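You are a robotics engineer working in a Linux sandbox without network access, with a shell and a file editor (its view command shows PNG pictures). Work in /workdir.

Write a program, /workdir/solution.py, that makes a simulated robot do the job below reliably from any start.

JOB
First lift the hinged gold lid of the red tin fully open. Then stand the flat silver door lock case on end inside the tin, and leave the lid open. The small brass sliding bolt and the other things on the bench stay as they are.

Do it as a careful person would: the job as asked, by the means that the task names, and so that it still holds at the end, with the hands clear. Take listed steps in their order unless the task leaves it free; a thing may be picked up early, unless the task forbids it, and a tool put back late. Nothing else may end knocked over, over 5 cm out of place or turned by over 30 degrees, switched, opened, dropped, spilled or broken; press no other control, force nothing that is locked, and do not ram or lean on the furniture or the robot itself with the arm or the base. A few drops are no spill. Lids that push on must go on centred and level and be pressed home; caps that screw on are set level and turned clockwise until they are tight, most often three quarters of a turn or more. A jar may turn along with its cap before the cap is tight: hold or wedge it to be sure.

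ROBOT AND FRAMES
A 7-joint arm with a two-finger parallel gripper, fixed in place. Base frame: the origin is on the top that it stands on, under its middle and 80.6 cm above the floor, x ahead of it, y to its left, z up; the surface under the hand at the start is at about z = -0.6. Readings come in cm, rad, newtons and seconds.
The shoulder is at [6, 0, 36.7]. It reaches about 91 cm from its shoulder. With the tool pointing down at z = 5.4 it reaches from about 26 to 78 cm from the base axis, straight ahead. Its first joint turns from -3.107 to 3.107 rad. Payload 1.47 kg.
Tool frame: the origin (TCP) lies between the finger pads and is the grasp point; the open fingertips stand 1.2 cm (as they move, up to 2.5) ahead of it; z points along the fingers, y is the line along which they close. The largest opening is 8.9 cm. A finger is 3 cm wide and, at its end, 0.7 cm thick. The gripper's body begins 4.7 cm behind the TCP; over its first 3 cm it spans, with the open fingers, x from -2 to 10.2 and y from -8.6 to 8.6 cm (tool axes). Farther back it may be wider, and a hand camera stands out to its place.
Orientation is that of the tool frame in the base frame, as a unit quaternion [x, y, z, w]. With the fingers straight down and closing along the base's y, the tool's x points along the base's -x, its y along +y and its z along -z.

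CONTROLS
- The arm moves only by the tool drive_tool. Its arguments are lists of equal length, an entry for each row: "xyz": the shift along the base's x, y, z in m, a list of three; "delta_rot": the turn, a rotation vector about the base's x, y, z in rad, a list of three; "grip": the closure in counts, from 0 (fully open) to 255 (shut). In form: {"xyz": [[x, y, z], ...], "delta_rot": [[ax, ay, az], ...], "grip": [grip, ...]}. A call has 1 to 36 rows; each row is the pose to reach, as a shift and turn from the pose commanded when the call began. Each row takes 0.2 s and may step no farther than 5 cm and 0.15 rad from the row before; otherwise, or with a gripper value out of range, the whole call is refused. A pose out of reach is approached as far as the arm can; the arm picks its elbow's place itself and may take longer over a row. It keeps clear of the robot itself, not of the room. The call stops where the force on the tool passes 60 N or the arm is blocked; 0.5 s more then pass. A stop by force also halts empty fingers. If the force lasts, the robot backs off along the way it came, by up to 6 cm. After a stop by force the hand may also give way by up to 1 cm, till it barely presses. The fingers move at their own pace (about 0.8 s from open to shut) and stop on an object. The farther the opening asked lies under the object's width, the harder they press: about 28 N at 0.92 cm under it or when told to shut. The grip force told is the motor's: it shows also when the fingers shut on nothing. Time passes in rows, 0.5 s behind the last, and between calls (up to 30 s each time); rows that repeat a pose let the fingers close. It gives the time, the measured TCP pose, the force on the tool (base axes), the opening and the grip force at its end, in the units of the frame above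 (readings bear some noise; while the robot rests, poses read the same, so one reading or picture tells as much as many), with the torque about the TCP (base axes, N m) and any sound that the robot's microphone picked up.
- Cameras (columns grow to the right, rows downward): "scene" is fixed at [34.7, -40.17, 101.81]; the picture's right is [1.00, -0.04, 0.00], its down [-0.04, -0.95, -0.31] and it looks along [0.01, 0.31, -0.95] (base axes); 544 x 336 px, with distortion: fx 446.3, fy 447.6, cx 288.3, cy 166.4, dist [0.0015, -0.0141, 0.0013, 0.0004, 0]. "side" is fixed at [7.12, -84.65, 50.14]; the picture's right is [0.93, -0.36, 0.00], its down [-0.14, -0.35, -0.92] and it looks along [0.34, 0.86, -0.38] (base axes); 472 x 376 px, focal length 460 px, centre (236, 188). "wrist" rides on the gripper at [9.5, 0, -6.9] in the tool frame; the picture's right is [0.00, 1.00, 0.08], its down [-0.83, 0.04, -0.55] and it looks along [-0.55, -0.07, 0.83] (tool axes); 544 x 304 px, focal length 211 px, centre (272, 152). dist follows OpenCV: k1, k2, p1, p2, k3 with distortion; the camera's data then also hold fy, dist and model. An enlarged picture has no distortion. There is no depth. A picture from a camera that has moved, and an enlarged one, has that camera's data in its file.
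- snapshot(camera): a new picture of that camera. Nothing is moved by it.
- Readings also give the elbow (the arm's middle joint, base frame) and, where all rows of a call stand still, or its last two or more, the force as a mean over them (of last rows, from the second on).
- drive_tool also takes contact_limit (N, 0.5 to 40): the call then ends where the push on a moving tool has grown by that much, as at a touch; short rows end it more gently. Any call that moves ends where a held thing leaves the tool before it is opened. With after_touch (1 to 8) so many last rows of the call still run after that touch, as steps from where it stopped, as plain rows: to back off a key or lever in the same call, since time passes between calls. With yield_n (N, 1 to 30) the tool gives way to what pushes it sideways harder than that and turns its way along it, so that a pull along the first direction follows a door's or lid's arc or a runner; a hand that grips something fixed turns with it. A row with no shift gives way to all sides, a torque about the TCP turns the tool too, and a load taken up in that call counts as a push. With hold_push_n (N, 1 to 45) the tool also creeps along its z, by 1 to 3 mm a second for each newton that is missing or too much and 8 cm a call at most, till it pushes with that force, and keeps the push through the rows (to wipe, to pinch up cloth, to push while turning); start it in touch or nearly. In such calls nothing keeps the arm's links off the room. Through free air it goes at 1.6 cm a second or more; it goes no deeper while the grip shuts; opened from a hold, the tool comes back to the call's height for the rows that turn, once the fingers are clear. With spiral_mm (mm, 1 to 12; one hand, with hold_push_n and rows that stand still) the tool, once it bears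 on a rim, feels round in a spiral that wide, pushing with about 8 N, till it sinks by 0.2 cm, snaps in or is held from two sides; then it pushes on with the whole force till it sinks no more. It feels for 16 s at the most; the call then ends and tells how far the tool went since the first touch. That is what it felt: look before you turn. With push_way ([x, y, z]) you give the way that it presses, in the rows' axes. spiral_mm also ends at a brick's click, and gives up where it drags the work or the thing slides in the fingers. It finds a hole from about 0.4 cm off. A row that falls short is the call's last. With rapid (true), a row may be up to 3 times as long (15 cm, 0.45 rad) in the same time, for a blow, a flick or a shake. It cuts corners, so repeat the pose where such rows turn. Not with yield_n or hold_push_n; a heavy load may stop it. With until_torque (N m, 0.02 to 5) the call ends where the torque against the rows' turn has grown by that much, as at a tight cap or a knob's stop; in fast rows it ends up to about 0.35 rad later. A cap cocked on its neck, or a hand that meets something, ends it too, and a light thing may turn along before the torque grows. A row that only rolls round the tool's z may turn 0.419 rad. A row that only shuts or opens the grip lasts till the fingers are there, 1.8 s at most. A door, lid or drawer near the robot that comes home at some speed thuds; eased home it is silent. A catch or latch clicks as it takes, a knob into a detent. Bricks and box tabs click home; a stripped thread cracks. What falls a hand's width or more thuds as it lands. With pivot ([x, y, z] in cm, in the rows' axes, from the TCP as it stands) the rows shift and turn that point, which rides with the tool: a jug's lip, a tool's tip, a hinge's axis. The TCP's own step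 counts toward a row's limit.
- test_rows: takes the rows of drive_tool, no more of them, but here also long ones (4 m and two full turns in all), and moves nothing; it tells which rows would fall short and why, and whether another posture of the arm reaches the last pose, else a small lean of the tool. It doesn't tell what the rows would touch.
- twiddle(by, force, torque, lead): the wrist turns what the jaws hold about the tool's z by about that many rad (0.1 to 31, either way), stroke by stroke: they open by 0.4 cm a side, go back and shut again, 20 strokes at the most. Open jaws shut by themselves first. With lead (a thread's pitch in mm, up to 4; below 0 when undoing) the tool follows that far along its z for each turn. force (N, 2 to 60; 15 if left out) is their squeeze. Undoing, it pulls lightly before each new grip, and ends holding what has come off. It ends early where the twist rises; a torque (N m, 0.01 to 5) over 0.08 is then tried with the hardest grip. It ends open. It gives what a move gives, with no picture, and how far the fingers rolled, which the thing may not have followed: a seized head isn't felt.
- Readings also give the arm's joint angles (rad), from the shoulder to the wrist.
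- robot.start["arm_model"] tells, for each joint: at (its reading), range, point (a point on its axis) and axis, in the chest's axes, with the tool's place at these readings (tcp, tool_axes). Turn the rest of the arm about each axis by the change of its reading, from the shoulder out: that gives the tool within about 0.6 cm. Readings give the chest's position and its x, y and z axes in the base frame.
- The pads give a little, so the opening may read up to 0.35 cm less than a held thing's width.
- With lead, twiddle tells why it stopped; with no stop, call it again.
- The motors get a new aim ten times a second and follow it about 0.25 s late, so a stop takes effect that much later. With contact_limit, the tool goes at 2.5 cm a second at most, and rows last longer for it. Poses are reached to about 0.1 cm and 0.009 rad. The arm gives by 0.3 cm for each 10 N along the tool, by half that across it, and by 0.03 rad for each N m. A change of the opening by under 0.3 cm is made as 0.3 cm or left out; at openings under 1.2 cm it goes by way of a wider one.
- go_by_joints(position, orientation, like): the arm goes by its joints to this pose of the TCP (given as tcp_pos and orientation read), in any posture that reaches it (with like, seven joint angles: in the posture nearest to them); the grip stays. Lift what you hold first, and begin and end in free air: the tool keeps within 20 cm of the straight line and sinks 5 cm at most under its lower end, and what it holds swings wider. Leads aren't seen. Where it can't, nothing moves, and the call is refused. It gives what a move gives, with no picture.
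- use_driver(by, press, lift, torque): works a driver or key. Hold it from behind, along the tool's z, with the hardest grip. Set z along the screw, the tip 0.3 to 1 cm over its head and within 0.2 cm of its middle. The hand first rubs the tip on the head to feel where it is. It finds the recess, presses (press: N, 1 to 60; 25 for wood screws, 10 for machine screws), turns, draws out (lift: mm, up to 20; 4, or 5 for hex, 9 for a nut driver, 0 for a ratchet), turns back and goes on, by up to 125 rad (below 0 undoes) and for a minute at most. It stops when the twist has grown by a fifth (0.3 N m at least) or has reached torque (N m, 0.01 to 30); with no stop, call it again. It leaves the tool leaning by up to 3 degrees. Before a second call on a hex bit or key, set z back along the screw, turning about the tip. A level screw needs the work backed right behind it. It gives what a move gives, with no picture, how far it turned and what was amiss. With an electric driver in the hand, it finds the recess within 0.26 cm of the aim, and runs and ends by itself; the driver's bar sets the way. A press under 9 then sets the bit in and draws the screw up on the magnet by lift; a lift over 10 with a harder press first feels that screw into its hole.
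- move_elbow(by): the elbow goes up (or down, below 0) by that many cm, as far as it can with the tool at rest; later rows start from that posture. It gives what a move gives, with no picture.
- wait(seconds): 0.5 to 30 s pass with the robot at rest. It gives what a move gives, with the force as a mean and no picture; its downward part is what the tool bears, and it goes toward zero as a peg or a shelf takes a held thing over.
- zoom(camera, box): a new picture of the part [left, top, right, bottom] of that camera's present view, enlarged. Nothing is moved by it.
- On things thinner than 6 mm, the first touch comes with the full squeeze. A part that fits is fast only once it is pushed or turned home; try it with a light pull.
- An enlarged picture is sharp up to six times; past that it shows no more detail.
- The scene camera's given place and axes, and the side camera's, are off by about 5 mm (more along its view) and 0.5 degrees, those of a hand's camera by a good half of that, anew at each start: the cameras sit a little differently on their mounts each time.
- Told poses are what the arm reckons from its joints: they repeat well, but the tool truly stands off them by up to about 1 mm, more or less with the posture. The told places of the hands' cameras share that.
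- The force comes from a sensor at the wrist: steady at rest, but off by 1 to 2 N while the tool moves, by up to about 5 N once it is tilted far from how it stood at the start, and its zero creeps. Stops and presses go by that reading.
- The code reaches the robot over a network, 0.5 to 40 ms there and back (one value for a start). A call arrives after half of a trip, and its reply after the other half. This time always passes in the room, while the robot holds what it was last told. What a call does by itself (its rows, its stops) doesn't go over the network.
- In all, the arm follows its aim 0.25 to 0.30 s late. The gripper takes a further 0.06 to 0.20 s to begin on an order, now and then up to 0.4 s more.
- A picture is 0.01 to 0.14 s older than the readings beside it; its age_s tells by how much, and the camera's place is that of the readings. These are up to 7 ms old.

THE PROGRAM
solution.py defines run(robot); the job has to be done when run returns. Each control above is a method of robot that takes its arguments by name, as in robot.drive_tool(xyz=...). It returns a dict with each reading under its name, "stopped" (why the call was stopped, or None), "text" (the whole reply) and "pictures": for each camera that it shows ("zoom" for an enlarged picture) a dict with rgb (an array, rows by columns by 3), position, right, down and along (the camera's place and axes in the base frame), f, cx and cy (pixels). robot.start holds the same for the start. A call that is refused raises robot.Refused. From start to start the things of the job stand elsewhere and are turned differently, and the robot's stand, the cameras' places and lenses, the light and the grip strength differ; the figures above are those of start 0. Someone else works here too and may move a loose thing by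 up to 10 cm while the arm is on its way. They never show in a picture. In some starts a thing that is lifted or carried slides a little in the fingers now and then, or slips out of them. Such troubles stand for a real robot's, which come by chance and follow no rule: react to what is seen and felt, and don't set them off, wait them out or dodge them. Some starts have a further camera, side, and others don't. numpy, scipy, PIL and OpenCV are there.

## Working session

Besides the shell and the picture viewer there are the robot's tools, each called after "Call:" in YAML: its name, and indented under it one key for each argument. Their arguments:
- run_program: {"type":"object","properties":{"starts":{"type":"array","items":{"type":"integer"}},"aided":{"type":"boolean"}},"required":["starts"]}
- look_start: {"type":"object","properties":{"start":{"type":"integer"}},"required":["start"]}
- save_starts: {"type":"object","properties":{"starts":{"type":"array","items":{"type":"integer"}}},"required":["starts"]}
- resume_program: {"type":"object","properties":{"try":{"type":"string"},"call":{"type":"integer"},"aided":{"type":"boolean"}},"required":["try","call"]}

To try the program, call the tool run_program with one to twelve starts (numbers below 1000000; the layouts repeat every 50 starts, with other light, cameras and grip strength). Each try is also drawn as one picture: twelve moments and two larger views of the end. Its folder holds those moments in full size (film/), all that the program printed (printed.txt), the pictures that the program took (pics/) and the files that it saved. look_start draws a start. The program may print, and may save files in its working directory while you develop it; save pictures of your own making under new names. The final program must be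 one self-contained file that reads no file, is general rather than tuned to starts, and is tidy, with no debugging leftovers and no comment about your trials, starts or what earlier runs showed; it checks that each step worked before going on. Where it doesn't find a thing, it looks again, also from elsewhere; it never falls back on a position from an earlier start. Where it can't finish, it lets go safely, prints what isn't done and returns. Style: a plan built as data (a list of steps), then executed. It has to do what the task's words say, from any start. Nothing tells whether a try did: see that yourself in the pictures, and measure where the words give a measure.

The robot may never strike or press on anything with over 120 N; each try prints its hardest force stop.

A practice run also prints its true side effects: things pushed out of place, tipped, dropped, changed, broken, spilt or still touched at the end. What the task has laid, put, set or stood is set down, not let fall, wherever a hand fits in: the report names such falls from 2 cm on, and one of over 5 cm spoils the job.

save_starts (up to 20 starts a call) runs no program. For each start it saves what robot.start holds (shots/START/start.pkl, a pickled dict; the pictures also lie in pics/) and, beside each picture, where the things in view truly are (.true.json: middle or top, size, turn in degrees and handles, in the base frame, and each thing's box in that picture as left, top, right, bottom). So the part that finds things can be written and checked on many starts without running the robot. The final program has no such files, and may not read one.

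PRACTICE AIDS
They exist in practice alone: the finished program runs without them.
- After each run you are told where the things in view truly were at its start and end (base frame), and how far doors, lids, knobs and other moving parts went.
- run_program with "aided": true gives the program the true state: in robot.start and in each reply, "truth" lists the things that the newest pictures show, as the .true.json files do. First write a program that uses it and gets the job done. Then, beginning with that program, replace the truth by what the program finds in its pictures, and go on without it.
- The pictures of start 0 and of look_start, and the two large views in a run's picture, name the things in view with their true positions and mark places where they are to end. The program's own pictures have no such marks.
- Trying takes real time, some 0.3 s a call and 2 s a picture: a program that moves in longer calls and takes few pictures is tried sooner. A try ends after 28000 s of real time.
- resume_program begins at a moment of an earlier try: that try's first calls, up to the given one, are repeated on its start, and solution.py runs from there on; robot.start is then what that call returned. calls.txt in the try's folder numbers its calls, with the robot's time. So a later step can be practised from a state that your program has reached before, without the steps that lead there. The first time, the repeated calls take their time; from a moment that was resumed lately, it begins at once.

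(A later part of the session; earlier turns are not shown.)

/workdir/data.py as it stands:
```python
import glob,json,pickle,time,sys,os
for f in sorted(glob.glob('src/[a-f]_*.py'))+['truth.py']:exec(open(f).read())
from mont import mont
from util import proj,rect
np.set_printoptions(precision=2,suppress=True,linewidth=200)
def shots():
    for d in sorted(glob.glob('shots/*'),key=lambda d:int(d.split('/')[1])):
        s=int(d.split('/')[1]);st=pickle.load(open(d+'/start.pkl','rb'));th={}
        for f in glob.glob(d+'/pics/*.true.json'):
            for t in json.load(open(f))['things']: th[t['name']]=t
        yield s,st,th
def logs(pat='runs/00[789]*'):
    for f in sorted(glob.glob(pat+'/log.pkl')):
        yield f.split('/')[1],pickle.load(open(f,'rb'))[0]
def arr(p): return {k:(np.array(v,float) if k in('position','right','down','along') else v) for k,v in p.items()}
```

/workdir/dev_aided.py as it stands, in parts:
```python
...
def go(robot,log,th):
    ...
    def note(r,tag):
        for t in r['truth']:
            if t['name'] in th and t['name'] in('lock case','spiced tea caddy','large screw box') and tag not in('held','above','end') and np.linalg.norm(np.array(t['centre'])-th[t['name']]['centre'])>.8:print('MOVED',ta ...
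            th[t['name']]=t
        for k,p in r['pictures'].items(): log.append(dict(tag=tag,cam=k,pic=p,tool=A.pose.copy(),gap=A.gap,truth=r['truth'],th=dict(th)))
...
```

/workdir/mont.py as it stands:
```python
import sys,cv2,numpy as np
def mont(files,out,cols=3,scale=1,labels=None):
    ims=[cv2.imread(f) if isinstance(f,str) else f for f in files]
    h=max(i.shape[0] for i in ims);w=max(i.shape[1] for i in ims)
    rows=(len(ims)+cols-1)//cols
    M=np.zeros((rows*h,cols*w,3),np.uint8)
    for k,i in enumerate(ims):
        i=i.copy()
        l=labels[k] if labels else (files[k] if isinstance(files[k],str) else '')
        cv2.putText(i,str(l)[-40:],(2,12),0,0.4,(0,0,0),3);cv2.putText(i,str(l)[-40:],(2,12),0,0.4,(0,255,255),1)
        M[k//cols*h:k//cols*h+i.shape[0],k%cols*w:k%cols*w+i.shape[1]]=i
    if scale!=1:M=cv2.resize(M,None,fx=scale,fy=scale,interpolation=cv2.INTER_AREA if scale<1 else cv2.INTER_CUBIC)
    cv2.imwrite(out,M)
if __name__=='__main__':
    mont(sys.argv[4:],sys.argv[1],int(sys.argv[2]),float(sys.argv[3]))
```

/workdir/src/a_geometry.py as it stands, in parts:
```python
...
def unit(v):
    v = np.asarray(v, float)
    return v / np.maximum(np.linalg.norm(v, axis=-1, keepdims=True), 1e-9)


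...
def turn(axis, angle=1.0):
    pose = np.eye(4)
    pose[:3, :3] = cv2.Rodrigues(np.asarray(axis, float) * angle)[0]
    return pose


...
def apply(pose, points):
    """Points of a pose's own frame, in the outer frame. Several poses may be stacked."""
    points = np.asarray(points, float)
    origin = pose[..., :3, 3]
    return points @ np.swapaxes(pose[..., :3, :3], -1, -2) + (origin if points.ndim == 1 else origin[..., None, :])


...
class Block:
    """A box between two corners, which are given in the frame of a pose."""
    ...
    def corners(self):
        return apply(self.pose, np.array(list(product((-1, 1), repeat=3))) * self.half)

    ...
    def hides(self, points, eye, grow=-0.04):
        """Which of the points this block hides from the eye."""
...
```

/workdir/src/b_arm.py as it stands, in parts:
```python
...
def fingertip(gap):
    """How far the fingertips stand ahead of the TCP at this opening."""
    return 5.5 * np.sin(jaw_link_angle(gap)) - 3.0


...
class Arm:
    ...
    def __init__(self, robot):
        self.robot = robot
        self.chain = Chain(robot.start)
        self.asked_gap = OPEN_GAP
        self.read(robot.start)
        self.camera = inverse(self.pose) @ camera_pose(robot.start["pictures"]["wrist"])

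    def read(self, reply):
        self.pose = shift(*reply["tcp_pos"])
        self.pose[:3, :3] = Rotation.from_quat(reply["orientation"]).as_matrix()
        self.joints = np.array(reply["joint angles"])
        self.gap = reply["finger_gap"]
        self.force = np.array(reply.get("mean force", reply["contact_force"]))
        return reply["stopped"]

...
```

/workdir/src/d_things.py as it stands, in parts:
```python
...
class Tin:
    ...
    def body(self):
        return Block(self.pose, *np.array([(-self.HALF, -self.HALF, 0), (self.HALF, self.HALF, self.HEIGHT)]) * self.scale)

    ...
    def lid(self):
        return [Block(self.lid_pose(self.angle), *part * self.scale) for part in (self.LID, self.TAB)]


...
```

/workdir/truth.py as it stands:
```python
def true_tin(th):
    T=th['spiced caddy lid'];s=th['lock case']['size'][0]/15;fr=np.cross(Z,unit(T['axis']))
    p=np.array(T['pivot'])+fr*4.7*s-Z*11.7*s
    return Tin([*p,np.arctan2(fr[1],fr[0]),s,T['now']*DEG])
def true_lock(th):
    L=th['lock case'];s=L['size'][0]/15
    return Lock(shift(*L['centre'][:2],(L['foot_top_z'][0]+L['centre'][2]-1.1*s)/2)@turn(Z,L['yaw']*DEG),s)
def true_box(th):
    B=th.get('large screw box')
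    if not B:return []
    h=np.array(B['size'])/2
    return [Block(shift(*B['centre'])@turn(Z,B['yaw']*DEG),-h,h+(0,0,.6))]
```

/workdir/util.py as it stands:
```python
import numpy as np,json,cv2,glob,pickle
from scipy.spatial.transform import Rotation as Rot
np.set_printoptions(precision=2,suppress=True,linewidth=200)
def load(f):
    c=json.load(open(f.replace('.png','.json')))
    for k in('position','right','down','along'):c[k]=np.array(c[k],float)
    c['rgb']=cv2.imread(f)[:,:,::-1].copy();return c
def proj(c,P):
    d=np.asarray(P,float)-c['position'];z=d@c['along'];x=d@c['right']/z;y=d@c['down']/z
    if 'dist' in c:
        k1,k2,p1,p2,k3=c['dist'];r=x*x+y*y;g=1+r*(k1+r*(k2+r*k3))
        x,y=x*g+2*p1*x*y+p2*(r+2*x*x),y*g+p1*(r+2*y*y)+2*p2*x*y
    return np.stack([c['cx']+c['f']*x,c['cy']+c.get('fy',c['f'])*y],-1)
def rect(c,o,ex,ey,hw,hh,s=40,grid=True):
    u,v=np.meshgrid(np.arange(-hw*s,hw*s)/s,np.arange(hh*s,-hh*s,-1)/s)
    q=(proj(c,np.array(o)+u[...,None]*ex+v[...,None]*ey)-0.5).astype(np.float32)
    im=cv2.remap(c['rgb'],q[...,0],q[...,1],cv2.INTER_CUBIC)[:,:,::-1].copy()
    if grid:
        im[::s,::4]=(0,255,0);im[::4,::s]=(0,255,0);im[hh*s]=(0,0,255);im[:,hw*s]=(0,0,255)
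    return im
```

View /tmp/m.png

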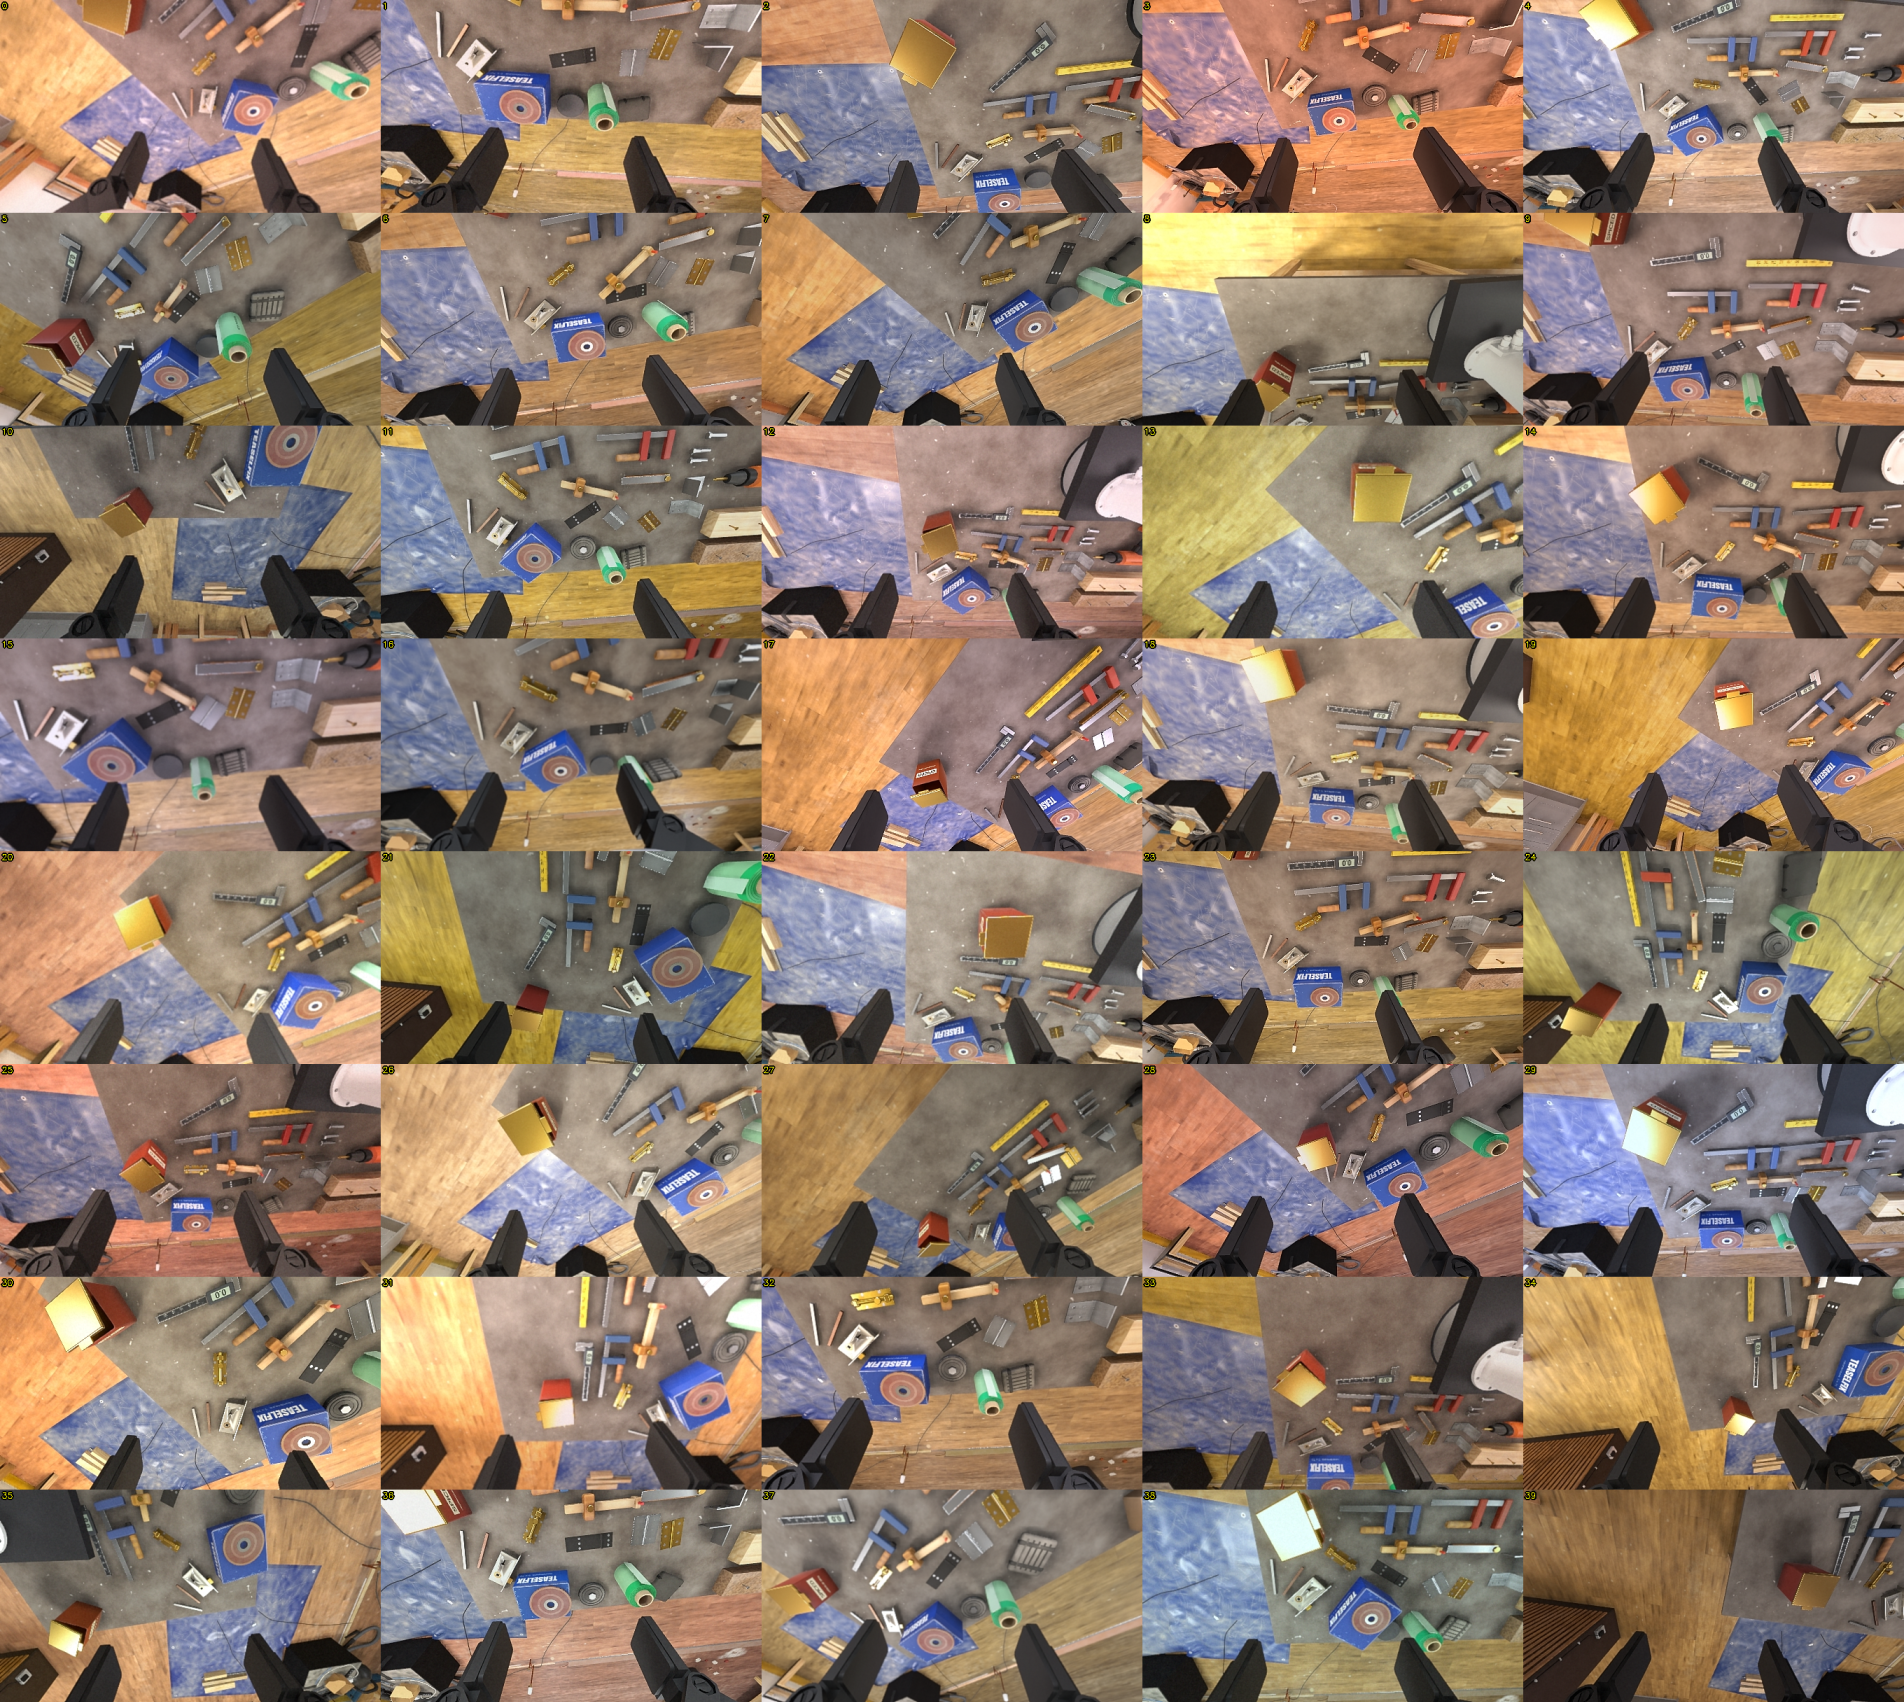

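```bash
cd /workdir && cat > /tmp/c2.py <<'EOF'
exec(open('data.py').read())
rows=[];ims=[];lab=[]
def feats(rgb):
    L=np.log(cv2.GaussianBlur(rgb.astype(np.float32),(0,0),1)+10);return L[...,0]-L[...,1],L[...,1]-L[...,2]
def samp(c,P,F):
    q=np.round(proj(c,P)).astype(int);h,w=F[0].shape;ok=(q[:,0]>=0)&(q[:,0]<w)&(q[:,1]>=0)&(q[:,1]<h)&((P-c['position'])@c['along']>0)
    return np.array([np.median(f[q[ok,1],q[ok,0]]) for f in F]) if ok.sum()>10 else np.array([np.nan]*2)
for s,st,th in shots():
    if 'lock case' not in th: continue
    tin=true_tin(th);box=true_box(th)
    for cam in('wrist','scene'):
        c=arr(st['pictures'][cam]);F=feats(c['rgb'])
        P=np.vstack([apply(tin.pose@turn(Z,k*np.pi/2),np.array([(4.55,y,z) for y in np.linspace(-3,3,6) for z in np.linspace(1.5,9,6)])*tin.scale) for k in range(4)])
        P=P[~np.any([b.hides(P,c['position']) for b in [tin.body(),*tin.lid()]],0)]
        t=samp(c,P,F) if len(P) else np.array([np.nan]*2)
        b=samp(c,apply(box[0].pose,np.array([(x,y,.9) for x in(-.85,-.8,.8,.85) for y in(-.8,-.6,.6,.8)])*box[0].half),F) if box else t*np.nan
        be=samp(c,np.array([(x,y,0) for x in np.linspace(-12,12,15) for y in np.linspace(-12,12,15)])+(tin.state[:3]+th['lock case']['centre'])*.36,F)
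        warm=F[0]+F[1]>.5
        fl=np.array([np.median(F[0][warm]),np.median(F[1][warm])])
        rows.append([s,cam=='wrist',*t,*b,*be,*fl])
rows=np.array(rows)
im=np.full((800,900,3),255,np.uint8)
P=lambda a,b:(int(400+a*330),int(400-b*330))
cv2.line(im,P(-2,0),P(2,0),(0,0,0));cv2.line(im,P(0,-2),P(0,2),(0,0,0))
for v in(-1,-.5,.5,1):cv2.line(im,P(v,-2),P(v,2),(200,200,200));cv2.line(im,P(-2,v),P(2,v),(200,200,200))
im2=im.copy()
for r in rows:
    for k,col in enumerate([(0,0,255),(255,0,0),(90,90,90),(0,160,255)]):
        a,b=r[2+2*k:4+2*k]
        if np.isfinite(a):
            cv2.circle(im,P(a,b),3,col,-1 if r[1] else 1)
            if np.isfinite(r[6]):cv2.circle(im2,P(a-r[6],b-r[7]),3,col,-1 if r[1] else 1)
            if k==0 and a<.7:cv2.putText(im,str(int(r[0])),P(a,b),0,.4,(0,0,0))
cv2.imwrite('/tmp/m.png',cv2.resize(np.hstack([im,im2]),None,fx=.8,fy=.8,interpolation=cv2.INTER_AREA))
EOF
python /tmp/c2.py
```

```text
(no output)
```

View /tmp/m.png

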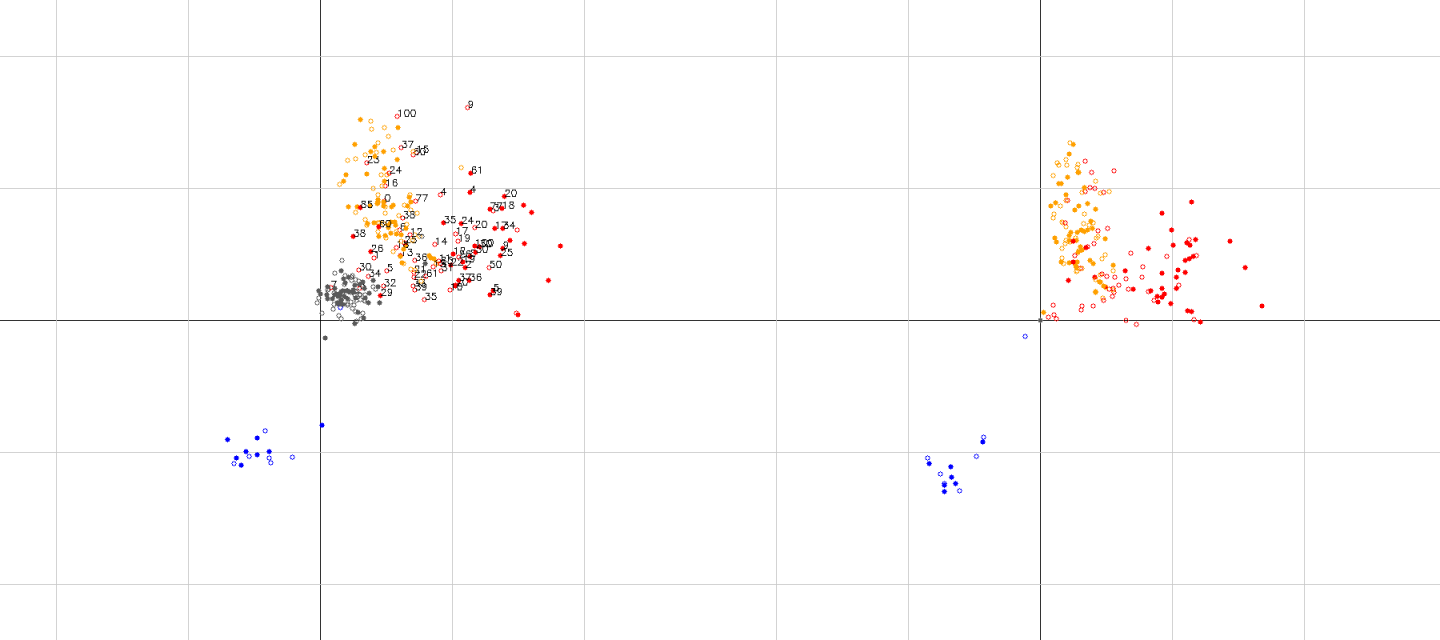

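```bash
cd /workdir && cat > /tmp/c3.py <<'EOF'
exec(open('data.py').read())
ims=[];lab=[]
for n,l in logs('runs/007*'):
    for e in l:
        if e['tag']=='fingers':
            c=arr(e['pic']);im=cv2.resize((255*(c['rgb'][:,:,::-1]/255)**.6).astype(np.uint8),None,fx=3,fy=3,interpolation=cv2.INTER_CUBIC);g=e['gap']
            for sg in(1,-1):
                B=Block(e['tool'],(-1.5,sg*g/2,fingertip(g)-3.7),(1.5,sg*(g/2+.75),fingertip(g)))
                for q in proj(c,B.corners())*3: cv2.circle(im,tuple(q.astype(int)),2,(0,255,0),-1)
            ims.append(im);lab.append(f"{n} {g} {e['cam']}")
print(lab)
mont(ims[:2],'/tmp/m.png',1,1,lab)
EOF
python /tmp/c3.py
```

```text
['007_start0 8.87 zoom', '007_start10 8.88 zoom', '007_start27 8.89 zoom']
```

View /tmp/m.png

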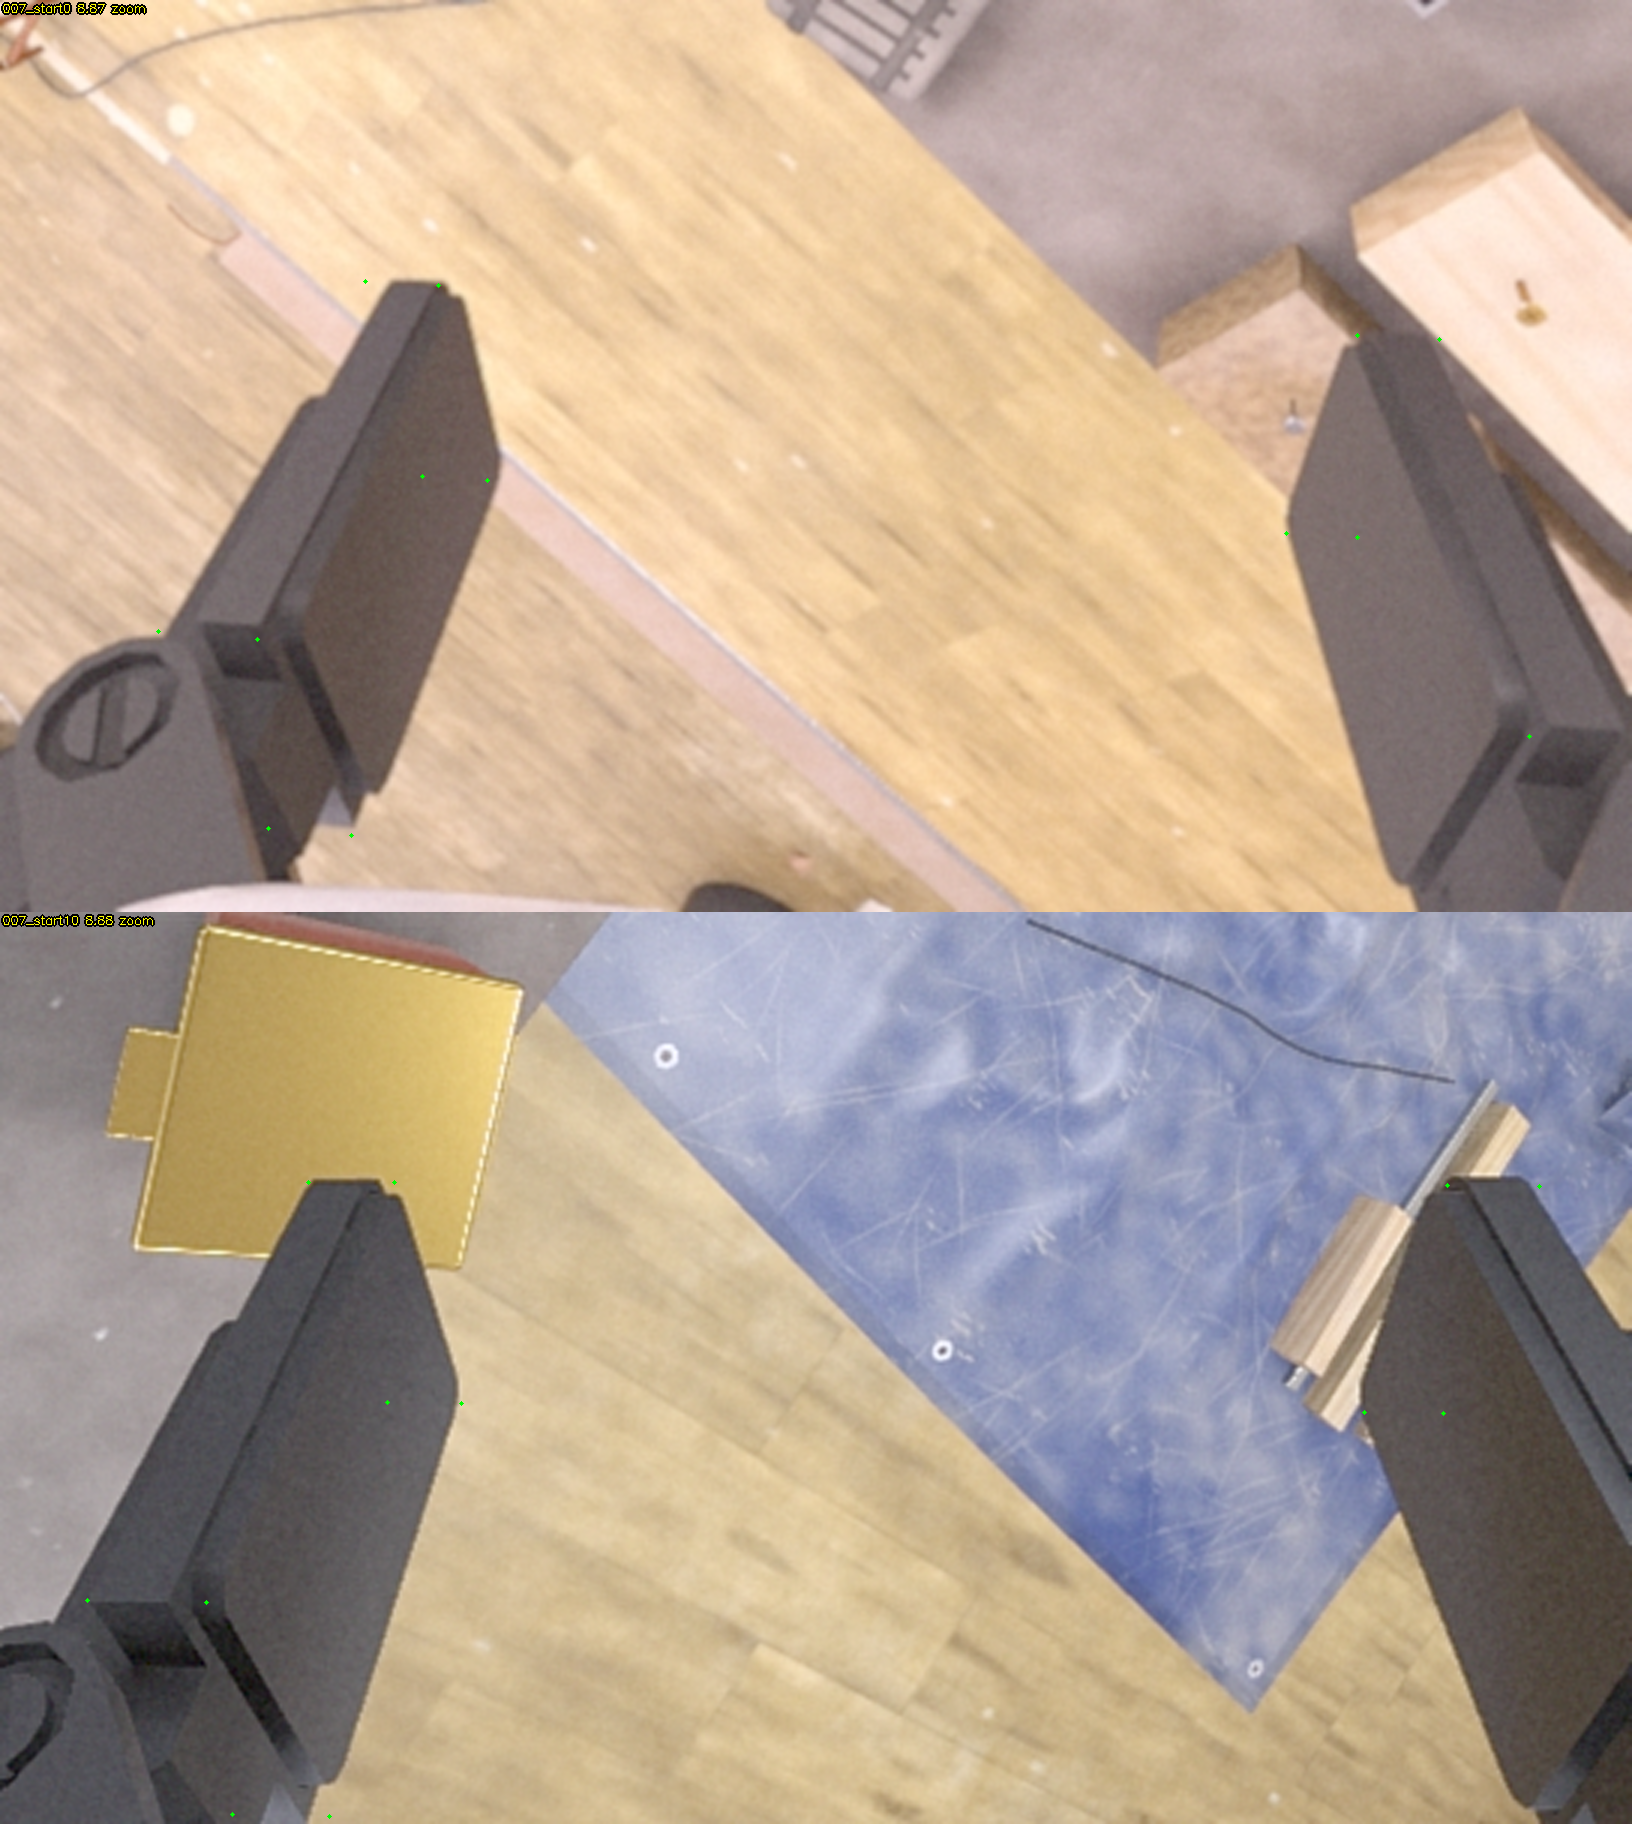

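```bash
cd /workdir && cat > /tmp/c4.py <<'EOF'
exec(open('data.py').read())
ims=[];lab=[]
for n,l in logs('runs/00[89]*'):
    for e in l:
        if e['tag'] in('tin','end'):
            t=true_tin(e['th']);c=arr(e['pic']);f=t.pose[:3,0];s=t.scale
            d=unit(c['position']-apply(t.pose,(4.5,0,6)))@f
            if d>.45 and len(ims)<4: ims.append(rect(c,apply(t.pose,np.array((4.5,0,6))*s),t.pose[:3,1]*s,Z*s,6,7,36));lab.append(f'{n} {d:.2f}')
for n,l in logs('runs/009*'):
    e=[e for e in l if e['tag']=='low'][-1]
    L=true_lock(e['th']);c=arr(e['pic']);s=L.scale
    if len(ims)<8:ims.append(rect(c,apply(L.pose,np.array((0,0,1.45))*s),-L.pose[:3,1]*s,L.pose[:3,0]*s,5,9,42));lab.append(f'{n} {s:.2f}')
mont(ims,'/tmp/m.png',4,1,lab)
EOF
python /tmp/c4.py
```

```text
(no output)
```

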